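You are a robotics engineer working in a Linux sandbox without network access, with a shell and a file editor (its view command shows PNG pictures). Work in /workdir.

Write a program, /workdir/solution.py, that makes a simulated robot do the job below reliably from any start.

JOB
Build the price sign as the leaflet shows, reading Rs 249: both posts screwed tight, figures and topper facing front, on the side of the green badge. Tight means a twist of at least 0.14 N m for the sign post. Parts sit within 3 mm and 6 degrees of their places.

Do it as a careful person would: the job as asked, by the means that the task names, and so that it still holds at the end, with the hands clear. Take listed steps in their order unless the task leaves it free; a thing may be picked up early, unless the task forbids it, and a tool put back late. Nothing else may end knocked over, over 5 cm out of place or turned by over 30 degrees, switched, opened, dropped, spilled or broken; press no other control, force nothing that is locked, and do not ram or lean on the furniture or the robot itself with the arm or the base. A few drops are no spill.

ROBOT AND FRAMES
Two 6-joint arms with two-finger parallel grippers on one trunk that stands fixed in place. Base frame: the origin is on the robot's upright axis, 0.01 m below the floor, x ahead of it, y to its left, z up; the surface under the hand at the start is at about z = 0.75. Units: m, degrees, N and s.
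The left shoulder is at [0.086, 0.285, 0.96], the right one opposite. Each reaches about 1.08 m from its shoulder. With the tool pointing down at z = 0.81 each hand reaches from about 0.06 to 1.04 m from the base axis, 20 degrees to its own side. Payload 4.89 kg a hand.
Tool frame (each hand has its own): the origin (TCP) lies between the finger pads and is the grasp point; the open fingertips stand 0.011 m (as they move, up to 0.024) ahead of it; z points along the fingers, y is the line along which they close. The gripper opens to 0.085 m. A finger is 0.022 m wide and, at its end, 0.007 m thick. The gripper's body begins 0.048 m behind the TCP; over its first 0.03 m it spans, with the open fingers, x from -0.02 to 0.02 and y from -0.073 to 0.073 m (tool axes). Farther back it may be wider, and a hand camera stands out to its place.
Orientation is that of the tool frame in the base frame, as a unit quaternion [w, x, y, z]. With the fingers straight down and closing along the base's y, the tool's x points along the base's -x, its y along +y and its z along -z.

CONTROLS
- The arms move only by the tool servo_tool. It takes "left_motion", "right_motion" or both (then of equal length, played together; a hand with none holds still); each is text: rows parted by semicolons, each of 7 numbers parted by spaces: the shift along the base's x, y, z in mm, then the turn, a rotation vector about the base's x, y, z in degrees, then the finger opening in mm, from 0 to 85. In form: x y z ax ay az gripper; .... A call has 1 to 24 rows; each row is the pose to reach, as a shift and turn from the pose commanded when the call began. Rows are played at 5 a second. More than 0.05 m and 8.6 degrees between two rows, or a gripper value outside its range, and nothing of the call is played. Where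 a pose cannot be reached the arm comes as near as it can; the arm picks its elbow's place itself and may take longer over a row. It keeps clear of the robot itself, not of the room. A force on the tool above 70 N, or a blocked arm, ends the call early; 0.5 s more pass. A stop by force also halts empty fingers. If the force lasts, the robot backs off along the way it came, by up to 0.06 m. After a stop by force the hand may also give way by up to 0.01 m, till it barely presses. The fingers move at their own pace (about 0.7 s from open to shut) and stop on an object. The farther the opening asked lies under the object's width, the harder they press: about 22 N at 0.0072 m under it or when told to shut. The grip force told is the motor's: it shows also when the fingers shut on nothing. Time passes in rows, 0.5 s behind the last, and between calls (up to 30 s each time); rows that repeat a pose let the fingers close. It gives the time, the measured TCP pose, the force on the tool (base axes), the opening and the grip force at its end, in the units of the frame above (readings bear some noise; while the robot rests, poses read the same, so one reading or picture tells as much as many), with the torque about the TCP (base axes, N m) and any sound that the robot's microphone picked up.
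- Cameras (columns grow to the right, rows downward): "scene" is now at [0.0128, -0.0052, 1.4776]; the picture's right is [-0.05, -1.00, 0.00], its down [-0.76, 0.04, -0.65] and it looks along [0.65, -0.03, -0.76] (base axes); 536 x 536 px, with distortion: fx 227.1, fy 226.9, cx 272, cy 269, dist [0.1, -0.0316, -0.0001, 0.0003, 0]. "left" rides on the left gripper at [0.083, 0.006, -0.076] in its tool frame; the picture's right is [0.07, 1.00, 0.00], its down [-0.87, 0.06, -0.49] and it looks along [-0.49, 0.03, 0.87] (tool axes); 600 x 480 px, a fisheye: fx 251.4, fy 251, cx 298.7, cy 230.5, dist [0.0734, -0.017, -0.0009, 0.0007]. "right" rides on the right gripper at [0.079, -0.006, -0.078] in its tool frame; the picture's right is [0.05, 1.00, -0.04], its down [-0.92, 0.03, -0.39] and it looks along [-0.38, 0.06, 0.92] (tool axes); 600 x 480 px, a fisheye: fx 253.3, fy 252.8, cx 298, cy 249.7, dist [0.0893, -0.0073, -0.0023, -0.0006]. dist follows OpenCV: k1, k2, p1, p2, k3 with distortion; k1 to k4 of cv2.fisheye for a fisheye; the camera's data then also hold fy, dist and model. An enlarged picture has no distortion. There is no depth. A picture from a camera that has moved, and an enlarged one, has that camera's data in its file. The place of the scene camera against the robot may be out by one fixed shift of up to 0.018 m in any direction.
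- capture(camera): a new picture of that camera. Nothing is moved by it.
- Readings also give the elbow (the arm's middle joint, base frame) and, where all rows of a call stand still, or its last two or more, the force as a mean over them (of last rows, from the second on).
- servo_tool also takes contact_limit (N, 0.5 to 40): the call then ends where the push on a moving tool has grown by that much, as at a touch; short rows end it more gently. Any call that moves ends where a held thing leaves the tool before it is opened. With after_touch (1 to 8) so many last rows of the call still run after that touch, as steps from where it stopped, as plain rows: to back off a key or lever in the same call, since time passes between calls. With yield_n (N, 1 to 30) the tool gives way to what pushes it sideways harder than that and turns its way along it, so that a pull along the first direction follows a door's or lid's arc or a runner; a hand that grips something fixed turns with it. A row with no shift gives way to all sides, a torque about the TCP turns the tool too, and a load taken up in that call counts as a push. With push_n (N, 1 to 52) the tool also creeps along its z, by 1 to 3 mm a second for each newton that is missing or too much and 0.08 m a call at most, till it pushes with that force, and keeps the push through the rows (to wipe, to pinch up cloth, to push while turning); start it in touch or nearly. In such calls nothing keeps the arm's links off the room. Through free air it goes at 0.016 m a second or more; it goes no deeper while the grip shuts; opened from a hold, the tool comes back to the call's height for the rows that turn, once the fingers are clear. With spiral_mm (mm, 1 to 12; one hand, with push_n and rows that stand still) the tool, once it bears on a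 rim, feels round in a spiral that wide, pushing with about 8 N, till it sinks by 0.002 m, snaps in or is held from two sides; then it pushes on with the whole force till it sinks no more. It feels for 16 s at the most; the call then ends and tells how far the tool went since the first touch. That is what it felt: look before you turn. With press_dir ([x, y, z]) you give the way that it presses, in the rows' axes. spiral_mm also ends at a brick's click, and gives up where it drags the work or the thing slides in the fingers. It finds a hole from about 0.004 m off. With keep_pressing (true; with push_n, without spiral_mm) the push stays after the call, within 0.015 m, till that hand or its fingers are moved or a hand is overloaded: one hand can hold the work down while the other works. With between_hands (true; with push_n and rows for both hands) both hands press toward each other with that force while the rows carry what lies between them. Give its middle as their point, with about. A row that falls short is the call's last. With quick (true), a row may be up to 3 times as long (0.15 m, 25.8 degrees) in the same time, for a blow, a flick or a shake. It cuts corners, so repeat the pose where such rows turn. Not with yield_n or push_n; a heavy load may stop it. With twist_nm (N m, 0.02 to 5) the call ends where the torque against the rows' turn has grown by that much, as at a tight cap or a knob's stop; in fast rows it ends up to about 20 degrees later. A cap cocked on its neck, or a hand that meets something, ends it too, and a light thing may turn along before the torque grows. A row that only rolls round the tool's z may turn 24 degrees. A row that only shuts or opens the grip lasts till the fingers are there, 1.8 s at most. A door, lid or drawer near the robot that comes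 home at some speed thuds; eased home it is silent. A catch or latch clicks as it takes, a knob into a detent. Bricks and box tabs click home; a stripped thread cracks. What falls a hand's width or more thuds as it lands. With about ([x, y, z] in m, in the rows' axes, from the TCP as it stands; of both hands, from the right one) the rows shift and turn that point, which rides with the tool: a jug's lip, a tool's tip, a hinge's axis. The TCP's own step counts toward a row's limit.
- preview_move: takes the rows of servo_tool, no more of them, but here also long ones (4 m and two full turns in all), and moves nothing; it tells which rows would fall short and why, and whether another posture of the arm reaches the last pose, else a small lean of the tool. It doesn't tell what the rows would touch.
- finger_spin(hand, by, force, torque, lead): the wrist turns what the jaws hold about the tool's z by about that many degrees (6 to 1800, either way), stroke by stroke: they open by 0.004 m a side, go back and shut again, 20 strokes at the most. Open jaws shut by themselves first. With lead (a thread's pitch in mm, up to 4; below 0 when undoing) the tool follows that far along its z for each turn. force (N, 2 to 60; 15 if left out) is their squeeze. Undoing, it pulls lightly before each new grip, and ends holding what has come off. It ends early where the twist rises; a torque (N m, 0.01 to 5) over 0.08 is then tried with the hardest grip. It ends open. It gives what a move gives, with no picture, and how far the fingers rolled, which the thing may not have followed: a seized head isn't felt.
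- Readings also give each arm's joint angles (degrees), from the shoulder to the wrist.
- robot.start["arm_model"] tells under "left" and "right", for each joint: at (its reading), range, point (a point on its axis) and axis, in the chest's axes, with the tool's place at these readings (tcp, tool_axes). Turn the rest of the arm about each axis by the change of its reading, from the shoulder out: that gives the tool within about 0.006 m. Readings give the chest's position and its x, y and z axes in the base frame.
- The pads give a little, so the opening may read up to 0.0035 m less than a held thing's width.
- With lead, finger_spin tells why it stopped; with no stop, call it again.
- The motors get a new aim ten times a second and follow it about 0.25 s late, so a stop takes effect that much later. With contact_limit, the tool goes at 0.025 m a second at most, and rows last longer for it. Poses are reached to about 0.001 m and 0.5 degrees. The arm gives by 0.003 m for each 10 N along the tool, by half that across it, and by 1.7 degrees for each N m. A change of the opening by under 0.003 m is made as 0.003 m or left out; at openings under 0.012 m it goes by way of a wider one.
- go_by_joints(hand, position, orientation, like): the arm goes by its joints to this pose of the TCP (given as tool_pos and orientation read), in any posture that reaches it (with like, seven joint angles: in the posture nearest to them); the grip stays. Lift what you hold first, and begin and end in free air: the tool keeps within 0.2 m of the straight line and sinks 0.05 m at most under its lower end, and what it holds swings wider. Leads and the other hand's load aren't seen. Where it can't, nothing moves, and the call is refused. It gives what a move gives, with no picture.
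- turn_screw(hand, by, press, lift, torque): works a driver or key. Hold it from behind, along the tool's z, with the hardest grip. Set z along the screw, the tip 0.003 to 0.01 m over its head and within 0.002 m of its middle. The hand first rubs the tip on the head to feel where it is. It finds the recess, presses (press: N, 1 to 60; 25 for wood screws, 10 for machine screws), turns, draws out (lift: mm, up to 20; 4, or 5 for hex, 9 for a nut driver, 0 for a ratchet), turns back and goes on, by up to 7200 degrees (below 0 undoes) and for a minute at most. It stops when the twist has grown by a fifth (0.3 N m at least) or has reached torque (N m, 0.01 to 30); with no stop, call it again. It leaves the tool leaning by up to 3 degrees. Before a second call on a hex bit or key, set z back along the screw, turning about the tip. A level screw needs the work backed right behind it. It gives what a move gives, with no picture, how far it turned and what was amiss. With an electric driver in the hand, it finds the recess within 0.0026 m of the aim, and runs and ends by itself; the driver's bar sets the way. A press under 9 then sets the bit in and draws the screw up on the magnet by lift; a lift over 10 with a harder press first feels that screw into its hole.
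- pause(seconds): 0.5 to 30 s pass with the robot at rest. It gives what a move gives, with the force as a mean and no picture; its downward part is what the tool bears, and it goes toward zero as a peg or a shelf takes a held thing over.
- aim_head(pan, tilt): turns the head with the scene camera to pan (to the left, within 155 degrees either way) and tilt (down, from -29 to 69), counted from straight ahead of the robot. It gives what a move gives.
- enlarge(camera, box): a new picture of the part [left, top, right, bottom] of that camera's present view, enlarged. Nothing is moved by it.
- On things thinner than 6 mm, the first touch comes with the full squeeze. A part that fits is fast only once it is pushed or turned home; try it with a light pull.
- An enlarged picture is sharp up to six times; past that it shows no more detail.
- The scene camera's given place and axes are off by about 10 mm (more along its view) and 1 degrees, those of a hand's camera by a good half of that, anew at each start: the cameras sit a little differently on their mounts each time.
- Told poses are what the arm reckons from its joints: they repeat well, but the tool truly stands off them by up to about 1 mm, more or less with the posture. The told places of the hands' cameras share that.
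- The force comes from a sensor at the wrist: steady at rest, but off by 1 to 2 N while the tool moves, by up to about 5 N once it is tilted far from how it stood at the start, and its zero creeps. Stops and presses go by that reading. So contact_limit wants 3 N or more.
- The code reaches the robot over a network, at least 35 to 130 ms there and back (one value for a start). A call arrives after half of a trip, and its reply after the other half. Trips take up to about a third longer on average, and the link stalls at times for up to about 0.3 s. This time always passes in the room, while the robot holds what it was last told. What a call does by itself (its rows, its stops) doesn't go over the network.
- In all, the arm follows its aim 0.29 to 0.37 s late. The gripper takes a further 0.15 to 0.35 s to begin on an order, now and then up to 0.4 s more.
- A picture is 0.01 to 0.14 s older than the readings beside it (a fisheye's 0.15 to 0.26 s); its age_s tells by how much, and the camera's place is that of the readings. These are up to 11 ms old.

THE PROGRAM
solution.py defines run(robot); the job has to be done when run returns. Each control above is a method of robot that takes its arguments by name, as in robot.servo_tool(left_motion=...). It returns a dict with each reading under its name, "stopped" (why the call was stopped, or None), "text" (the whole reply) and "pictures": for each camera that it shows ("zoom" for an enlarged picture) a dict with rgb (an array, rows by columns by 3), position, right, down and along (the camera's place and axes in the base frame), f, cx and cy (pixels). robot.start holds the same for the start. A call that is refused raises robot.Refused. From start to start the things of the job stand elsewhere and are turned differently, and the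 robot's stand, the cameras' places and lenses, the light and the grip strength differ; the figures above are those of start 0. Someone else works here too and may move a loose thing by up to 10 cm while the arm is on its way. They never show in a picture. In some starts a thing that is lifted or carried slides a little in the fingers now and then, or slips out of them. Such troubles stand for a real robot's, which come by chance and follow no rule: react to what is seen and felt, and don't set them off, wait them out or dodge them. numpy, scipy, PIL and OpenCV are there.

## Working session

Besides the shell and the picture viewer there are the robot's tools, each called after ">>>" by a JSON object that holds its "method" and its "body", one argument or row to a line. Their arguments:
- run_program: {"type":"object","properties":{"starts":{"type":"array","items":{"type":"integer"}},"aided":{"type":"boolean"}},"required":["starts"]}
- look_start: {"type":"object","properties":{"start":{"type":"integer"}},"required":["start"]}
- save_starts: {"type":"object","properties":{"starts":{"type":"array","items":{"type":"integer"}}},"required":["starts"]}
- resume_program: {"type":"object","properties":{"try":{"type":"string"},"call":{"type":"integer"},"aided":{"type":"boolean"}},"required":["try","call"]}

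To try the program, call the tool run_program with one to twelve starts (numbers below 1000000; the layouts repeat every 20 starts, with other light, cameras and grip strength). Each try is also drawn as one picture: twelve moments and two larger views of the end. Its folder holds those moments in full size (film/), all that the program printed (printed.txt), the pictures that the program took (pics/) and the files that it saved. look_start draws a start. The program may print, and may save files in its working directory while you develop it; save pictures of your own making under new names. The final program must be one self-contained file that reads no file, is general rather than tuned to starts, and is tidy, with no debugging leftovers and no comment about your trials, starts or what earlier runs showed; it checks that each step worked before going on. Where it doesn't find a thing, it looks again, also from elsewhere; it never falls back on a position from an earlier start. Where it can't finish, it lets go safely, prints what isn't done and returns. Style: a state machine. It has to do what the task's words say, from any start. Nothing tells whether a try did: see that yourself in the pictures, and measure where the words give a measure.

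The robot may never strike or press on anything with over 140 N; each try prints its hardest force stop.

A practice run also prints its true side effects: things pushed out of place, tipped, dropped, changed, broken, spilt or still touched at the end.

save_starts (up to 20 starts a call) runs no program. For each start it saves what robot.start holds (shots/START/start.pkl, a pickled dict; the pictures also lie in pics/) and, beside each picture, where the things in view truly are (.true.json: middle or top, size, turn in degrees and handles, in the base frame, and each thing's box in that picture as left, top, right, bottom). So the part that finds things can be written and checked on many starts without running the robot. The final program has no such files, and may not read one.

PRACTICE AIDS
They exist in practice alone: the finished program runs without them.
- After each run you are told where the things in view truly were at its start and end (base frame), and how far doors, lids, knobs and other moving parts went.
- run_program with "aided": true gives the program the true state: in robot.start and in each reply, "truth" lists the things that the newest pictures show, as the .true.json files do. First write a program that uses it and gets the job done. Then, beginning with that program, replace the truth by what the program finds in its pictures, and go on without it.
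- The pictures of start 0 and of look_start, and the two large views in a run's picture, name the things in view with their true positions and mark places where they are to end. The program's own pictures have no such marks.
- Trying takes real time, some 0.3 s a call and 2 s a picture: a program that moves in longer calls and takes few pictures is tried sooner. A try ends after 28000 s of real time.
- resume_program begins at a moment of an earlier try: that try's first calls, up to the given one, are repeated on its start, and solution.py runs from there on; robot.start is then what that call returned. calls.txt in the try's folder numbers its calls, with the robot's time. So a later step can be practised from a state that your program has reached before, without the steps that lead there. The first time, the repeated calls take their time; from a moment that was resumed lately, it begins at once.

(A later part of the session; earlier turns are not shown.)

View /workdir/view/fit.png

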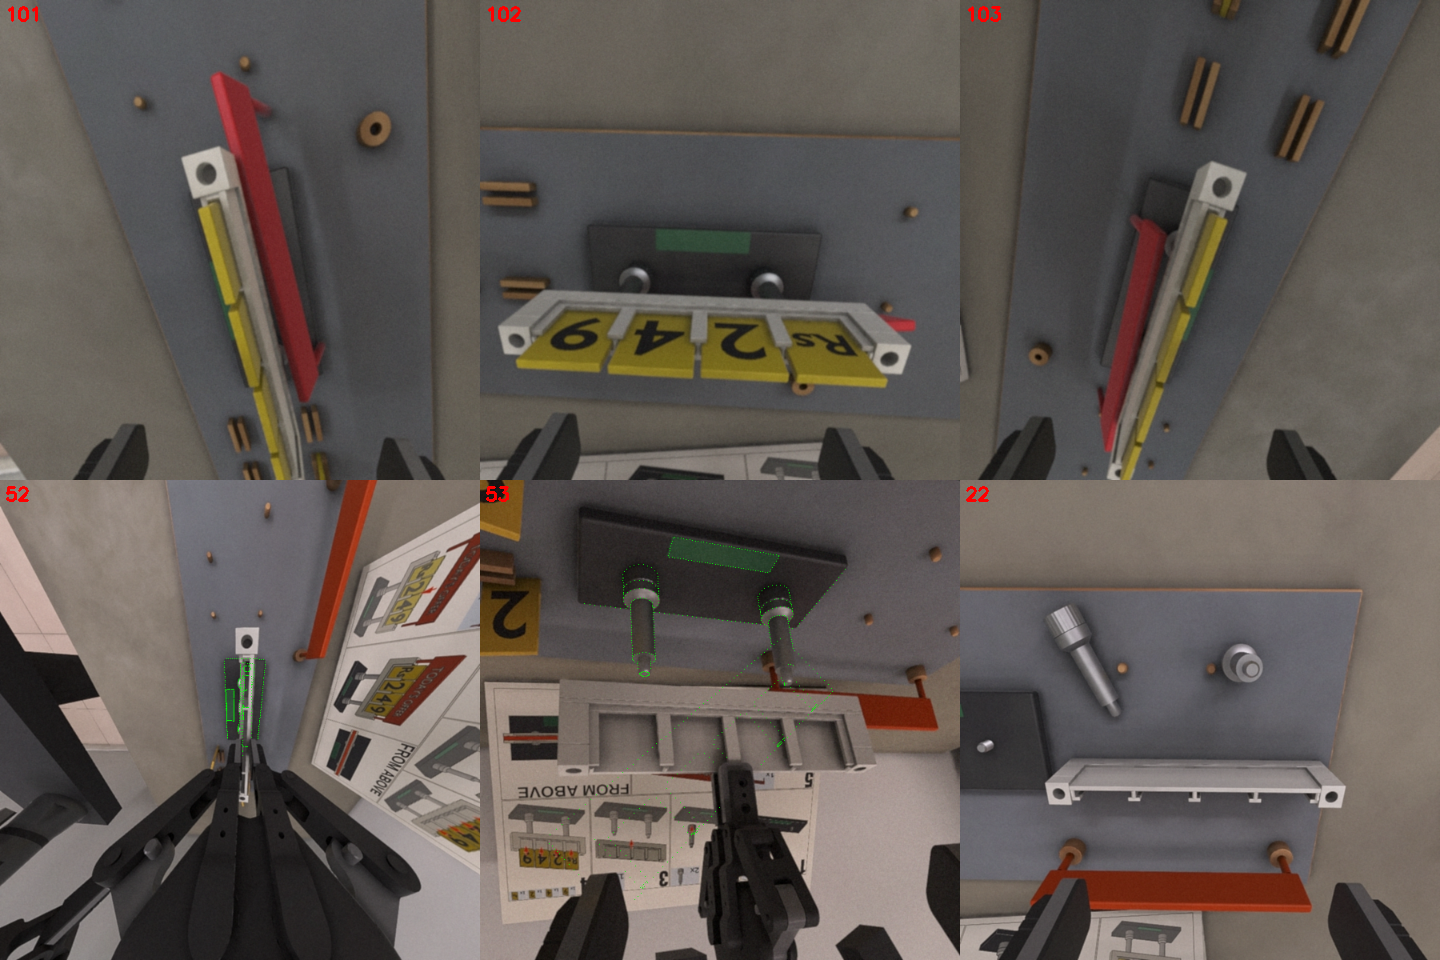

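```bash
cd /workdir && wc -l src/*.py && cat src/00*.py src/10_geometry.py src/20_shapes.py
```

```text
   90 src/10_geometry.py
  227 src/20_shapes.py
  262 src/30_vision.py
  123 src/35_search.py
   98 src/37_scene.py
  235 src/40_arm.py
   78 src/45_plan.py
  151 src/47_hands.py
  412 src/50_job.py
 1676 total
import enum
import itertools
from collections import namedtuple

import cv2
import numpy as np
from scipy import ndimage
from scipy.optimize import least_squares
from scipy.spatial.transform import Rotation

# ----------------------------------------------------------------------------
# Poses. Lengths are in mm, angles in degrees, poses are 4 x 4 matrices.
# ----------------------------------------------------------------------------

X, Y, Z = np.eye(3)


def shift(*xyz):
    pose = np.eye(4)
    pose[:3, 3] = np.ravel(xyz)
    return pose


def turn(rotation_vector):
    pose = np.eye(4)
    pose[:3, :3] = cv2.Rodrigues(np.radians(np.array(rotation_vector, float)))[0]
    return pose


def inverse(pose):
    return np.linalg.inv(pose)


def apply(pose, points):
    return np.asarray(points, float) @ pose[:3, :3].T + pose[:3, 3]


def place(pose):
    return pose[:3, 3].copy()


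def unit(vectors):
    return vectors / (np.linalg.norm(vectors, axis=-1, keepdims=True) + 1e-12)


def wrap(angle, period=360.0):
    return (angle + period / 2) % period - period / 2


def bearing(vector):
    return float(np.degrees(np.arctan2(vector[1], vector[0])))


def heading(pose):
    return bearing(pose[:3, 0])


def lean(pose):
    """Angle between the pose's z axis and the upright."""
    return float(np.degrees(np.arccos(np.clip(pose[2, 2], -1, 1))))


def rotation_between(start, end):
    return Rotation.from_matrix(end[:3, :3] @ start[:3, :3].T).as_rotvec(degrees=True)


def angle_between(start, end):
    return float(np.linalg.norm(rotation_between(start, end)))


def distance(a, b):
    return float(np.linalg.norm(np.asarray(a) - np.asarray(b)))


def nudged(pose, offsets):
    """The pose shifted by offsets[:3] and turned in place by offsets[3:6]."""
    at = place(pose)
    return shift(at + offsets[:3]) @ turn(offsets[3:6]) @ shift(-at) @ pose


def block(centre, half):
    """The corners of a box."""
    return np.add(centre, list(itertools.product(*[(-size, size) for size in half])))


def block_round(points, margin):
    """The corners of an upright box that holds the points with a margin to its sides."""
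    return block((points.min(0) + points.max(0)) / 2, np.ptp(points, axis=0) / 2 + (margin, margin, 0))


# ----------------------------------------------------------------------------
# Shapes of the kit's parts and of the gripper.
# ----------------------------------------------------------------------------

def spaced(start, end, step):
    count = max(2, int(distance(start, end) / step))
    return start + np.outer((np.arange(count) + 0.5) / count, np.subtract(end, start))


def stacked(groups, columns):
    return [np.vstack([np.zeros((0, 3))] + [np.broadcast_to(g[i], g[0].shape) for g in groups])
            for i in range(columns)]


class Shape:
    """A solid made of boxes and upright rods, with rings and lines that show on it.

    boxes: (x0, x1, y0, y1, z0, z1); rods: (x, y, z0, z1, radius); rings: (x, y, z, radius);
    lines: (x0, y0, z0, x1, y1, z1). colour names the channel in which the solid stands out:
    "yellow" and "red" all over, "light" with its upper faces, None in none.
    """

    def __init__(self, boxes=(), rods=(), rings=(), lines=(), bevel=0.0, colour=None, scale=1.0):
        self.boxes = scale * np.reshape(boxes, (-1, 3, 2))
        self.rods = scale * np.reshape(rods, (-1, 5))
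        self.bevel, self.colour = scale * bevel, colour
        self.hulls = np.vstack([self.boxes] + [[[(x - r, x + r), (y - r, y + r), (z0, z1)]]
                                               for x, y, z0, z1, r in self.rods])
        self.low, self.high = self.hulls[:, :, 0].min(0), self.hulls[:, :, 1].max(0)
        self.middle = (self.low + self.high) / 2
        self.corners = np.array(list(itertools.product(*zip(self.low, self.high))))
        self.edges = None
        marks = [(spaced(a, b, 2.0), unit(b - a)) for a, b in scale * np.reshape(lines, (-1, 2, 3))]
        for x, y, z, radius in scale * np.reshape(rings, (-1, 4)):
            angles = np.linspace(0, 2 * np.pi, 24, endpoint=False)
            spokes = np.outer(np.cos(angles), X) + np.outer(np.sin(angles), Y)
            marks.append(((x, y, z) + radius * spokes, np.cross(Z, spokes)))
        self.marks = stacked(marks, 2)

    def box_edges(self):
        """Points on the boxes' free edges, with the edge's direction and its two faces' normals."""
        if self.edges is None:
            axes, groups = np.eye(3), []
            for box, k, a, b in itertools.product(self.boxes, range(3), (0, 1), (0, 1)):
                i, j = (k + 1) % 3, (k + 2) % 3
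                base = box[i, a] * axes[i] + box[j, b] * axes[j]
                step = np.clip(np.ptp(box[k]) / 8, 1.0, 4.0)
                points = spaced(base + (box[k, 0] + self.bevel) * axes[k],
                                base + (box[k, 1] - self.bevel) * axes[k], step)
                groups.append((points, axes[k], (2 * a - 1) * axes[i], (2 * b - 1) * axes[j]))
            points, along, first, second = stacked(groups, 4)
            free = np.minimum(self.clearance(points + 0.3 * first - 0.1 * second),
                              self.clearance(points + 0.3 * second - 0.1 * first)) > 0
            self.edges = points[free], along[free], first[free], second[free]
        return self.edges

    def outline(self, eye, up):
        """Visible edge points, their directions, and the way in which the colour falls (or zero)."""
        points, along, first, second = self.box_edges()
        sees_first = np.sum(first * (eye - points), 1, keepdims=True) > 0
        sees_second = np.sum(second * (eye - points), 1, keepdims=True) > 0
        first_up = sees_first & (first @ up > 0.8)[:, None]
        second_up = sees_second & (second @ up > 0.8)[:, None]
        rim = sees_first != sees_second
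        outward = unit(np.cross(along, points - eye))
        outward *= np.sign(np.sum(outward * (first + second), 1, keepdims=True))
        points = points + self.bevel * (np.where(rim, outward, unit(first + second)) - first - second)
        if self.colour == "light":
            shown, falls = rim | first_up | second_up, first_up * second + second_up * first
        elif self.colour:
            shown, falls = rim, outward
        else:
            shown, falls = rim & (first_up | second_up), 0 * outward
        shown = shown[:, 0]
        groups = [(points[shown], along[shown], falls[shown]), (*self.marks, 0 * Z)]
        over_its_shadow = abs(up[2]) < 0.3
        for x, y, z0, z1, radius in self.rods[self.rods[:, 3] - self.rods[:, 2] > 5]:
            towards = (eye - (x, y, 0)) * (1, 1, 0)
            cosine = min(1.0, radius / (np.linalg.norm(towards) + 1e-9))
            for sine in np.sqrt(1 - cosine ** 2) * np.array([-1, 1]):
                side = cosine * unit(towards) + sine * np.cross(Z, unit(towards))
                line = spaced((x, y, z0 + 1) + radius * side, (x, y, z1 - 1) + radius * side, 2.0)
                groups.append((line, Z, side * bool(self.colour or over_its_shadow)))
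        points, along, falls = stacked(groups, 3)
        end_on = np.abs(np.sum(along * unit(points - eye), 1)) > 0.98
        shown = ~self.hides(eye, points) & ~end_on
        return points[shown], along[shown], falls[shown]

    def hides(self, eye, points, margin=0.0):
        """Which of the points lie behind the solid, seen from the eye."""
        rays = points - eye + 1e-9
        margin -= 0.3 * self.bevel + 0.2
        reach = (self.boxes + (-margin, margin) - eye[:, None]) / rays[:, None, :, None]
        enter, leave = reach.min(3).max(2), reach.max(3).min(2)
        hidden = ((enter < leave) & (enter < 1) & (enter > 0)).any(1)
        for x, y, z0, z1, radius in self.rods:
            start, flat = eye[:2] - (x, y), rays[:, :2]
            square = np.sum(flat ** 2, 1)
            nearest = -(flat @ start) / square
            half = np.sqrt(np.maximum(nearest ** 2 - (start @ start - (radius + margin) ** 2) / square, 0))
            ends = (np.array([z0 - margin, z1 + margin]) - eye[2]) / rays[:, 2:]
            enter, leave = np.maximum(nearest - half, ends.min(1)), np.minimum(nearest + half, ends.max(1))
            hidden |= (enter < leave) & (enter < 1) & (enter > 0)
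        return hidden

    def clearance(self, points):
        """Distance of each point from the solid; below zero inside it."""
        gaps = [np.abs(points - box.mean(1)) - np.ptp(box, axis=1) / 2 for box in self.boxes]
        gaps += [np.c_[np.linalg.norm(points[:, :2] - (x, y), axis=1) - radius,
                       np.abs(points[:, 2] - (z0 + z1) / 2) - (z1 - z0) / 2]
                 for x, y, z0, z1, radius in self.rods]
        return np.min([np.linalg.norm(np.maximum(gap, 0), axis=1) + np.minimum(gap.max(1), 0)
                       for gap in gaps], axis=0)

    def skin(self, step):
        """Points all through the boxes that hold the solid."""
        return np.vstack([np.stack(np.meshgrid(*[np.linspace(a, b, int(np.ceil((b - a) / step)) + 1)
                                                 for a, b in box]), -1).reshape(-1, 3)
                          for box in self.hulls])


class Thing:
    """A shape at a pose. support is the share of its outline that the last pictures confirmed."""

    def __init__(self, kind, shape, pose):
        self.kind, self.shape, self.pose = kind, shape, pose
        self.support = 0.0
        self.label = None

    @property
    def middle(self):
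        return apply(self.pose, self.shape.middle)

    @property
    def corners(self):
        return apply(self.pose, self.shape.corners)

    @property
    def bottom(self):
        return apply(self.pose, self.shape.skin(500.0))[:, 2].min()

    @property
    def top(self):
        return self.corners[:, 2].max()

    @property
    def stands(self):
        return lean(self.pose) < 20

    def twin_at(self, pose):
        return Thing(self.kind, self.shape, pose)

    def turned_over(self, axis):
        """A twin in the same place, half a turn round one of its own axes."""
        middle = self.shape.middle
        return self.twin_at(self.pose @ shift(middle) @ turn(180 * axis) @ shift(-middle))

    def clearance(self, points):
        return self.shape.clearance(apply(inverse(self.pose), points))

    def hides(self, eye, points, margin):
        back = inverse(self.pose)
        return self.shape.hides(apply(back, eye), apply(back, points), margin)


# The kit's proportions; its true size is measured on the foot.
FOOT_TOP, BADGE_TOP, STUD_TOP, STUD_X = 14.0, 14.3, 26.0, 55.0
BADGE = np.array([(-39.9, -41.2, BADGE_TOP), (39.9, -41.2, BADGE_TOP),
                  (39.9, -23.2, BADGE_TOP), (-39.9, -23.2, BADGE_TOP)])
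POST_SHOULDER, POST_TOP, THREAD_LENGTH, THREAD_PITCH = 70.0, 82.0, 3.75, 1.25
FRAME_TOP, SLOT_FLOOR, SLOT_PITCH, HOLE_X, HOLE_DEPTH = 58.0, 16.0, 45.5, 102.0, 14.0
TILE_TOP, TOPPER_TOP = 66.0, 84.0
BOARD_THICKNESS, FIXTURE_TOP = 12.0, 11.0


def kit_shapes(scale):
    dividers = SLOT_PITCH * np.arange(-2, 3)
    frame = [(-111, 111, -9, 9, 0, SLOT_FLOOR), (-111, -93.2, -9, 9, SLOT_FLOOR, FRAME_TOP),
             (93.2, 111, -9, 9, SLOT_FLOOR, FRAME_TOP), (-93.2, 93.2, 3, 6.4, SLOT_FLOOR, FRAME_TOP),
             (-93.2, 93.2, -5.8, -3.1, SLOT_FLOOR, 22.5)]
    frame += [(x - 1.5, x + 1.5, -3.1, 3, SLOT_FLOOR, 57.5) for x in dividers]
    frame += [(max(x - 4.3, -92.5), min(x + 4.3, 92.5), -5.8, -3.1, 22.5, 56) for x in dividers]
    return {
        "foot": Shape([(-100, 100, -42.5, 42.5, 0, FOOT_TOP)],
                      [(x, 0, FOOT_TOP, STUD_TOP - 1, 3.8) for x in (-STUD_X, STUD_X)],
                      [(x, 0, STUD_TOP, 3) for x in (-STUD_X, STUD_X)],
                      np.hstack([BADGE, np.roll(BADGE, 1, 0)]), bevel=2.5, scale=scale),
        "post": Shape(rods=[(0, 0, 0, 21.3, 12.9), (0, 0, 21.3, 23.5, 10.5), (0, 0, 25.6, POST_SHOULDER, 8),
                            (0, 0, 21.3, 26, 8), (0, 0, POST_SHOULDER, 80, 4.5), (0, 0, 79, POST_TOP, 3.3)],
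                      rings=[(0, 0, 0.3, 12.9), (0, 0, 14, 12.9), (0, 0, 21.3, 12.9), (0, 0, 25.6, 8),
                             (0, 0, POST_SHOULDER, 8), (0, 0, POST_TOP, 3.3)], scale=scale),
        "frame": Shape(frame, rings=[(x, 0, FRAME_TOP, 4.6) for x in (-HOLE_X, HOLE_X)],
                       bevel=0.4, colour="light", scale=scale),
        "tile": Shape([(-21, 21, -2.5, 2.5, 0, TILE_TOP)], bevel=0.7, colour="yellow", scale=scale),
        "topper": Shape([(-111, 111, -4, 4, 42.5, TOPPER_TOP)],
                        [(x, 0, 0, 42.5, 4) for x in (-HOLE_X, HOLE_X)], bevel=1.3, colour="red", scale=scale),
    }


def resting_poses(kind, shape):
    """The ways in which a part rests on a level surface: standing first, then lying."""
    if kind == "post":
        return [np.eye(4), shift(1.165 * shape.high[0] * Z) @ turn(95.8 * X)]
    sides = (90, -90) if kind == "frame" else (90,)
    return [np.eye(4)] + [shift(shape.high[1] * Z) @ turn(angle * X) for angle in sides]


def fingertip(opening):
    """How far the fingertips stand ahead of the TCP."""
    return float(np.interp(opening, (0, 25, 40, 55, 70, 85), (24.2, 24.0, 22.8, 20.3, 16.5, 11.0)))


def gripper_shape(opening, camera_place):
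    half, tip = opening / 2, fingertip(opening)
    knuckle, elbow = half + 31, 62 + opening / 8
    side = [(11, half, half + 7, tip - 7, tip), (11, half, half + 13.5, tip - 34, tip - 7),
            (14, half, half + 14, tip - 44, tip - 34), (19, half, half + 15, -50, tip - 44),
            (8, half, knuckle, tip - 53, tip - 44), (8, half, (knuckle + elbow) / 2, -48, tip - 53),
            (8, 30, elbow, -95, -48)]
    boxes = [(-x, x, *sorted((sign * y0, sign * y1)), z0, z1)
             for x, y0, y1, z0, z1 in side for sign in (-1, 1)]
    x, y, z = camera_place
    boxes += [(-20, 20, -40, 40, -98, -48), (-40, 40, -40, 40, -200, -98),
              (x - 22, x + 22, y - 20, y + 20, z - 42, z - 3)]
    return Shape(boxes)

cat: 'src/00*.py': No such file or directory
```

```bash
cd /workdir && cat src/30_vision.py src/35_search.py
```

```text
# ----------------------------------------------------------------------------
# Seeing: pictures, edge fits and searches.
# ----------------------------------------------------------------------------

def camera_pose(picture):
    pose = shift(1000 * np.asarray(picture["position"]))
    axes = np.array([picture["right"], picture["down"], picture["along"]]).T
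    pose[:3, :3] = Rotation.from_matrix(axes).as_matrix()
    return pose


def zoom_box(lens, pose, points):
    """The square of a camera's plain picture that holds the points."""
    rays = apply(inverse(pose), points)
    angle = np.minimum(np.arctan2(np.linalg.norm(rays[:, :2], axis=1), rays[:, 2]), 1.0)
    radius = angle if lens.get("model") == "fisheye" else np.tan(angle)
    k1, k2 = lens.get("dist", (0, 0))[:2]
    radius = radius * (1 + k1 * radius ** 2 + k2 * radius ** 4)
    pixels = (lens["cx"], lens["cy"]) + lens["f"] * radius[:, None] * unit(rays[:, :2])
    size = np.array(lens["rgb"].shape[1::-1])
    half = np.clip(np.ptp(pixels, axis=0).max() / 2 + 5, size.max() / 12, size.min() / 2)
    middle = np.clip((pixels.min(0) + pixels.max(0)) / 2, half, size - half)
    return [int(v) for v in (*(middle - half), *(middle + half))]


def channel(rgb, name):
    red, green, blue = np.moveaxis(rgb, -1, 0)
    if name == "yellow":
        return (np.minimum(red, green) - blue) / (np.maximum(red, green) + 10)
    if name == "red":
        return (red - np.maximum(green, blue)) / (red + 10)
    if name == "green":
        return (green - np.maximum(red, blue)) / (green + 10)
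    if name == "brown":
        return (red - blue) / (red + blue + 10)
    return np.log((red + green + blue) / 3 + 10)


class View:
    """An enlarged picture with its camera's pose, and the grippers that stood in its way."""

    def __init__(self, picture, pose, blockers=()):
        self.rgb = cv2.GaussianBlur(picture["rgb"].astype(np.float32), (0, 0), 0.8)
        self.f = picture["f"]
        self.centre = np.array([picture["cx"], picture["cy"]]) - 0.5
        self.told, self.pose, self.blockers = camera_pose(picture), pose, list(blockers)
        self.grain = float(np.median(np.linalg.norm(np.diff(self.rgb[::4], axis=1), axis=2)))

    @property
    def eye(self):
        return place(self.pose)

    def project(self, points, pose=None):
        rays = apply(inverse(self.pose if pose is None else pose), points)
        return self.f * rays[..., :2] / np.maximum(rays[..., 2:], 1.0) + self.centre

    def on_level(self, pixels, height):
        rays = np.c_[(pixels - self.centre) / self.f, np.ones(len(pixels))] @ self.pose[:3, :3].T
        return self.eye + rays * ((height - self.eye[2]) / np.minimum(rays[:, 2:], -1e-3))

    def sample(self, pixels):
        pixels = pixels.astype(np.float32)
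        return cv2.remap(self.rgb, pixels[..., 0], pixels[..., 1], cv2.INTER_LINEAR,
                         borderMode=cv2.BORDER_REPLICATE)

    def shows(self, points, others=()):
        """Which points lie in the picture, with no gripper or other thing before them."""
        pixels = self.project(points)
        shown = np.all((pixels > 4) & (pixels < np.array(self.rgb.shape[1::-1]) - 5), axis=1)
        for things, margin in ((self.blockers, 1.0), (others, 0.5)):
            for thing in things:
                shown[shown] = ~thing.hides(self.eye, points[shown], margin)
        return shown


class Edges:
    """The picture's edges that lie nearest to a shape's outline, within a reach in mm."""

    def __init__(self, view, camera, shape, pose, reach, others=()):
        back = inverse(pose)
        points, along, falls = shape.outline(apply(back, place(camera)), unit(back[:3, 2]))
        shown = view.shows(apply(pose, points), others)
        self.points, along, falls = points[shown], along[shown], falls[shown]
        self.pixels = self.normals = np.zeros((0, 2))
        self.found = self.close = np.zeros(0, bool)
        self.per_mm = view.f / apply(inverse(camera) @ pose, shape.middle)[2].clip(50)
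        self.reach = float(np.clip(reach * self.per_mm, 2.5, 40))
        if not shown.any():
            return
        pixels = view.project(apply(pose, self.points), camera)
        tangents = unit(view.project(apply(pose, self.points + 0.2 * along), camera) - pixels)
        self.normals = tangents[:, ::-1] * (-1, 1)
        falls = view.project(apply(pose, self.points + 0.2 * falls), camera) - pixels
        sign = np.sign(np.sum(falls * self.normals, 1, keepdims=True))
        steps = np.arange(-int(2 * self.reach) - 3, int(2 * self.reach) + 4) / 2
        across = pixels[:, None] + steps[:, None] * self.normals[:, None]
        profile = np.mean([view.sample(across + k * tangents[:, None]) for k in range(-2, 3)], axis=0)
        slope = np.linalg.norm(profile[:, 2:] - profile[:, :-2], axis=2)
        before, here, after = slope[:, 1:-3], slope[:, 2:-2], slope[:, 3:-1]
        tone = channel(profile, shape.colour)
        fall = sign * (tone[:, :-6] - tone[:, 6:])
        least = 0.6 + 1.5 * view.grain
        peaks = (here >= before) & (here > after) & (here > least) & ((sign == 0) | (fall > 0.04))
        steps = steps[3:-3]
        merit = peaks * np.sqrt(here) * np.exp(-(steps / self.reach) ** 2)
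        best = np.arange(len(merit)), merit.argmax(1)
        curve = np.minimum(before[best] - 2 * here[best] + after[best], -1e-6)
        offsets = steps[best[1]] + np.clip(0.25 * (before[best] - after[best]) / curve, -0.5, 0.5)
        self.pixels = pixels + offsets[:, None] * self.normals
        self.found = peaks.any(1)
        self.close = self.found & (np.abs(offsets) < max(1.0, 0.35 * self.per_mm))

    def misfit(self, view, camera, pose):
        gaps = view.project(apply(pose, self.points), camera) - self.pixels
        return np.sum(gaps * self.normals, 1)[self.found]


def fit_edges(views, shapes, layout, spread, reaches, others=()):
    """Finds the offsets at which the shapes' outlines lie on the pictures' edges.

    layout(offsets) gives the shapes' poses and the cameras' poses; spread is how far each offset
    is expected to go. Returns the offsets and, for each shape, the share of its outline confirmed.
    """
    spread = np.array(spread, float)
    free = np.flatnonzero(spread)
    offsets = np.zeros(len(spread))

    def match(reach):
        poses, cameras = layout(offsets)
        things = [Thing("", shape, pose) for shape, pose in zip(shapes, poses)]
        return {(i, j): Edges(view, cameras[j], shape, poses[i], reach,
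                              [*others, *things[:i], *things[i + 1:]])
                for i, shape in enumerate(shapes) for j, view in enumerate(views)}

    def misfit(edges, at):
        poses, cameras = layout(at)
        return np.concatenate([e.misfit(views[j], cameras[j], poses[i]) / (0.25 * e.reach)
                               for (i, j), e in edges.items()])

    for reach in reaches:
        edges = match(reach)
        gaps = misfit(edges, offsets)
        slopes = np.array([(misfit(edges, offsets + 1e-3 * spread * (np.arange(len(spread)) == k)) - gaps) / 1e-3
                           for k in free]).T
        step = np.zeros(len(free))
        for softness in (16, 4, 1, 1, 1, 1):
            weighted = slopes.T * (0.3 / (1 + (gaps + slopes @ step) ** 2 / softness))
            step = np.linalg.solve(weighted @ slopes + np.eye(len(free)),
                                   -weighted @ gaps - offsets[free] / spread[free])
        offsets[free] += step * spread[free]
    edges = match(reaches[-1])
    close = [np.concatenate([edges[i, j].close for j in range(len(views))]) for i in range(len(shapes))]
    return offsets, [hits.sum() / max(len(hits), 20) for hits in close]


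def settle(thing, views, spread, others=(), axes=None, restarts=0):
    """Moves the thing to where the pictures show it.

    spread is how far it may be off, along and about the given axes (else upright ones at its middle).
    A poor fit is tried anew from poses round about.
    """
    axes = shift(thing.middle) if axes is None else axes
    held = inverse(axes) @ thing.pose
    best, thing.support = np.zeros(6), -1.0
    for jolt in [np.zeros(6), *np.random.default_rng(0).uniform(-1, 1, (restarts, 6))]:
        def layout(offsets, start=best + jolt * spread):
            return [axes @ nudged(np.eye(4), start + offsets) @ held], [view.pose for view in views]

        offsets, (support,) = fit_edges(views, [thing.shape], layout, spread, (3, 2, 1, 0.7), others)
        if support > thing.support + 0.01:
            best = best + jolt * spread + offsets
            thing.pose, thing.support = layout(offsets)[0][0], support
        if thing.support > 0.75:
            break
    return thing


def settle_slid(part, views, axes, others):
    """Like settle, for a part that may have slid far along the axes' z, and swung about their y."""
    held, best = inverse(axes) @ part.pose, part.twin_at(part.pose)
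    for swing, across in itertools.product(sorted(range(-42, 43, 7), key=abs), (0, -6, 6)):
        for along in range(0, 30, 5):
            twin = part.twin_at(axes @ shift(across, 0, along) @ turn(swing * Y) @ held)
            if settle(twin, views, (3, 0.7, 3, 0.4, 4, 0.5), others, axes).support > best.support + 0.01:
                best = twin
        if best.support > (0.48 if part.kind == "frame" else 0.65):
            break
    part.pose, part.support = best.pose, best.support


def settle_together(part, axes, spread, carriers, views, others):
    """Fits a part and what it goes on, as one body, to two hands' views; the second may be a little off.

    Returns the share of the carriers' outline that is confirmed.
    """
    middle = shift(part.middle)

    def layout(offsets):
        slide = axes @ nudged(np.eye(4), offsets[:6]) @ inverse(axes)
        move = middle @ nudged(np.eye(4), offsets[6:12]) @ inverse(middle)
        return ([slide @ part.pose] + [move @ carrier.pose for carrier in carriers],
                [views[0].pose, shift(offsets[12:]) @ views[1].pose])

    things = [part, *carriers]
    offsets, supports = fit_edges(views, [thing.shape for thing in things], layout,
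                                  (*spread, 1.5, 1.5, 0.5, 0.2, 0.1, 0.7, 0.7, 0.7, 0.7),
                                  (2.5, 2, 1.5, 1, 0.7, 0.5), others)
    for thing, pose, support in zip(things, layout(offsets)[0], supports):
        thing.pose, thing.support = pose, support
    views[1].pose = shift(offsets[12:]) @ views[1].pose
    return np.mean(supports[1:] or [1.0])


def find_badge(view, height):
    """The foot's rough pose with the badge's corners in the picture, for both ways round.

    The likelier way, with the dark foot behind the badge, comes first. Empty if no badge shows.
    """
    green = channel(view.rgb, "green")
    behind = np.array([[(x, y, 0) for x in range(-35, 36, 10)] for y in (30, 40, 50)])
    for level in (0.08, 0.14, 0.2, 0.03):
        patches = cv2.morphologyEx((green > level).astype(np.uint8), cv2.MORPH_OPEN, np.ones((3, 3)))
        outlines = cv2.findContours(patches, cv2.RETR_EXTERNAL, cv2.CHAIN_APPROX_NONE)[0]
        for outline in sorted(outlines, key=cv2.contourArea, reverse=True)[:8]:
            flat = view.on_level(outline[:, 0], height)[:, :2].astype(np.float32)
            middle, (length, width), angle = cv2.minAreaRect(flat)
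            if length < width:
                length, width, angle = width, length, angle + 90
            if 64 < length < 95 and 10 < width < 26 and cv2.contourArea(flat) > 0.75 * length * width:
                corners = np.sign(BADGE - BADGE.mean(0)) * (length / 2, width / 2, 0)
                badges = sorted((shift(*middle, height) @ turn((angle + flip) * Z) for flip in (0, 180)),
                                key=lambda badge: np.median(view.sample(view.project(apply(badge, behind)))))
                return [(badge @ shift(-BADGE.mean(0)), view.project(apply(badge, corners))) for badge in badges]
    return []


def calibrate(views, corners, rough_foot):
    """From views of the foot: its pose as this arm reckons, the camera's mount error, the kit's scale."""
    spread = np.array([20, 20, 20, 0.15, 0.15, 5, 5, 5, 5, 0.6, 0.6, 0.6, 0.05])

    def unpack(values):
        return rough_foot @ nudged(np.eye(4), values[:6]), nudged(np.eye(4), values[6:12]), 1 + values[12]

    def layout(values):
        foot, mount_error, scale = unpack(values)
        return [np.diag([scale, scale, scale, 1])], [inverse(foot) @ view.told @ mount_error for view in views]

    def corner_misfit(values):
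        (pose,), cameras = layout(values)
        return np.concatenate([(view.project(apply(pose, BADGE), camera) - seen).ravel()
                               for view, camera, seen in zip(views, cameras, corners)] + [values / spread])

    start = least_squares(corner_misfit, np.zeros(13), x_scale=spread, loss="soft_l1", f_scale=2).x
    for view, camera in zip(views, layout(start)[1]):
        for blocker in view.blockers:
            blocker.pose = camera @ inverse(view.pose) @ blocker.pose
        view.pose = camera
    rest, (support,) = fit_edges(views, [kit_shapes(1.0)["foot"]], lambda rest: layout(start + rest),
                                 spread, (3, 3, 2, 1.5, 1, 0.7, 0.7))
    return (*unpack(start + rest), support)


class Ground:
    """Views of a patch of the work surface, less the known things, laid flat with one pixel to the mm."""

    def __init__(self, views, centre, half, known):
        self.views, self.corner, self.size = views, np.array(centre[:2]) - half, 2 * half
        self.pictures = [view.rgb.copy() for view in views]
        self.fields = {}
        self.leave_out(known)

    def leave_out(self, things):
        for (view, picture), thing in itertools.product(zip(self.views, self.pictures), things):
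            self.fields = {}
            for hull in thing.shape.hulls + (-1.5, 1.5):
                corners = view.project(apply(thing.pose, list(itertools.product(*hull))))
                cv2.fillConvexPoly(picture, cv2.convexHull(corners.clip(-9000, 9000).astype(np.int32)), (np.nan,) * 3)

    def laid_flat(self, pictures, height):
        square = self.size * np.array([(0.4, 0.4), (0.6, 0.4), (0.6, 0.6), (0.4, 0.6)], np.float32)
        for view, picture in zip(self.views, pictures):
            pixels = view.project(np.c_[self.corner + square, np.full(4, height)]).astype(np.float32)
            yield cv2.warpPerspective(picture, cv2.getPerspectiveTransform(pixels, square),
                                      (self.size, self.size), borderValue=(np.nan,) * 3)

    def field(self, height):
        """The direction of the edges on which the views agree, as cosine and sine of twice its angle."""
        if height not in self.fields:
            each = []
            for view, flat in zip(self.views, self.laid_flat(self.pictures, height)):
                down, across = np.gradient(flat, axis=(0, 1))
                xx, yy, xy = (np.sum(a * b, 2) for a, b in ((across, across), (down, down), (across, down)))
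                each.append(np.array([yy - xx, -2 * xy]) / (xx + yy + (2 + 3 * view.grain) ** 2))
            self.fields[height] = (np.nansum(each, 0) / np.isfinite(each).sum(0).clip(2)).astype(np.float32)
        return self.fields[height]

    def likely_poses(self, shape, resting, count):
        """The poses at which the shape's outline from above best matches the edges, each after its score."""
        resting = shift(-apply(resting, shape.middle) * (1, 1, 0)) @ resting
        points, along, _ = shape.outline(apply(inverse(resting), 3000 * Z), resting[2, :3])
        some = slice(None, None, len(points) // 60 + 1)
        points, along = apply(resting, points[some]), along[some] @ resting[:3, :3].T
        radius = int(np.linalg.norm(points[:, :2], axis=1).max()) + 2
        heights = 4 * np.round(points[:, 2] / 4)
        fields = {height: np.pad(self.field(height), ((0,), (radius,), (radius,))) for height in set(heights)}
        period = 180 if len(shape.boxes) and lean(resting) < 1 else 360
        best = np.zeros((self.size // 2,) * 2, np.float32)
        headings = np.zeros_like(best)
        for angle in np.arange(0, period, np.degrees(2.5 / radius) if radius > 16 else period):
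            spots = np.round(apply(turn(angle * Z), points)).astype(int) + radius
            twice = 2 * (np.arctan2(along[:, 1], along[:, 0]) + np.radians(angle)).astype(np.float32)
            score = np.zeros_like(best)
            for (x, y, _), height, cosine, sine in zip(spots, heights, np.cos(twice), np.sin(twice)):
                part = fields[height][:, y:y + self.size:2, x:x + self.size:2]
                score += cosine * part[0] + sine * part[1]
            headings[score > best] = angle
            best = np.maximum(best, score)
        best /= len(points)
        peaks = np.argwhere((best == ndimage.maximum_filter(best, 7)) & (best > 0.22))
        return [(best[y, x], shift(*(self.corner + (2 * x, 2 * y)), 0) @ turn(headings[y, x] * Z) @ resting)
                for y, x in sorted(peaks, key=lambda peak: -best[tuple(peak)])[:count]]

    def fixtures(self):
        """Points on top of the board's wooden pegs, racks and sockets."""
        brown = [channel(flat, "brown") for flat in self.laid_flat([view.rgb for view in self.views], FIXTURE_TOP - 2)]
        votes = np.array([cv2.morphologyEx(np.nan_to_num(tone, nan=-1), cv2.MORPH_TOPHAT, np.ones((31, 31))) > 0.1
                          for tone in brown])
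        hidden = np.isnan([flat[..., 0] for flat in self.laid_flat(self.pictures, FIXTURE_TOP - 2)])
        wooden = (votes | hidden).all(0) & (votes.sum(0) > 1)
        spots = 2 * np.argwhere(ndimage.binary_opening(wooden, np.ones((4, 4)))[::2, ::2])[:, ::-1]
        return np.c_[self.corner + spots, np.full(len(spots), FIXTURE_TOP)]


# The strokes of the tiles' figures, as x and y from the tile's top left corner.
FIGURES = {
    "Rs": [(8, 43, 8, 23, 13, 23, 16, 27, 13, 32, 10, 32, 19, 43), (33, 30, 28, 29, 26, 32, 33, 39, 31, 43, 25, 42)],
    "2": [(12, 18, 16, 15, 21, 14, 27, 17, 29, 24, 26, 32, 13, 50, 31, 50)],
    "4": [(26, 52, 26, 14, 10, 39, 33, 39)],
    "5": [(29, 14, 17, 14, 17, 28, 22, 28, 28, 32, 30, 39, 27, 47, 20, 50, 12, 47)],
    "7": [(11, 14, 30, 14, 15, 51)],
    "9": [(16, 51, 28, 36, 31, 26, 28, 17, 21, 14, 14, 17, 11, 25, 14, 33, 21, 36, 27, 35)],
}


def front_face(thing, views, others, size):
    """A plate's front laid flat from the view that shows it best, and where it shows; None if none does."""
    (x0, x1), (front, _), (z0, z1) = thing.shape.boxes[0]
    across, down = np.meshgrid(np.linspace(x0, x1, size[0]), np.linspace(z1, z0, size[1]))
    points = apply(thing.pose, np.stack([across, np.full_like(across, front), down], -1))
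    best, best_merit = None, 0.0
    for view in views:
        squareness = -thing.pose[:3, 1] @ unit(view.eye - points.mean((0, 1)))
        if squareness > 0.25:
            shown = view.shows(points.reshape(-1, 3), others).reshape(across.shape)
            if shown.mean() > 0.5 and squareness * shown.mean() ** 2 > best_merit:
                best, best_merit = (view.sample(view.project(points)), shown), squareness * shown.mean() ** 2
    return best


def read_front(thing, views, others):
    """How sure it is what a tile's or the topper's front says, and what: "" if blank, None if unclear."""
    face = front_face(thing, views, others, (43, 67) if thing.kind == "tile" else (222, 42))
    if face is None:
        return 0.0, None
    rgb, shown = face
    if thing.kind == "topper":
        green = rgb[8:-8, 20:-20, 1][shown[8:-8, 20:-20]]
        letters = np.mean(green > 1.5 * np.percentile(green, 30) + 8)
        return (1.0, "offer") if letters > 0.15 else (0.5, "") if letters < 0.05 else (0.0, None)
    light = rgb[..., :2].sum(2)
    ink = 1 - light / cv2.morphologyEx(light, cv2.MORPH_CLOSE, np.ones((15, 15))).clip(1)
    ink, shown = ink[6:51, 4:-4], shown[6:51, 4:-4]
    if np.sum((ink > 0.2)[:32] & shown[:32]) < 0.02 * shown[:32].sum():
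        return 0.5, ""
    likeness = {}
    for label, strokes in FIGURES.items():
        figure = cv2.polylines(np.zeros((67, 43), np.uint8), [np.reshape(stroke, (-1, 2)) for stroke in strokes],
                               False, 1, 4 // len(strokes))
        figure = cv2.GaussianBlur(figure.astype(np.float32), (0, 0), 1.2)
        likeness[label] = max(np.corrcoef(ink[shown], figure[6 + y:51 + y, 4 + x:x - 4][shown])[0, 1]
                              for x, y in itertools.product(range(-2, 3), range(-3, 4)))
    second, first = sorted(likeness, key=likeness.get)[-2:]
    return (likeness[first], first) if likeness[first] > max(0.65, likeness[second] + 0.05) else (0.0, None)
```

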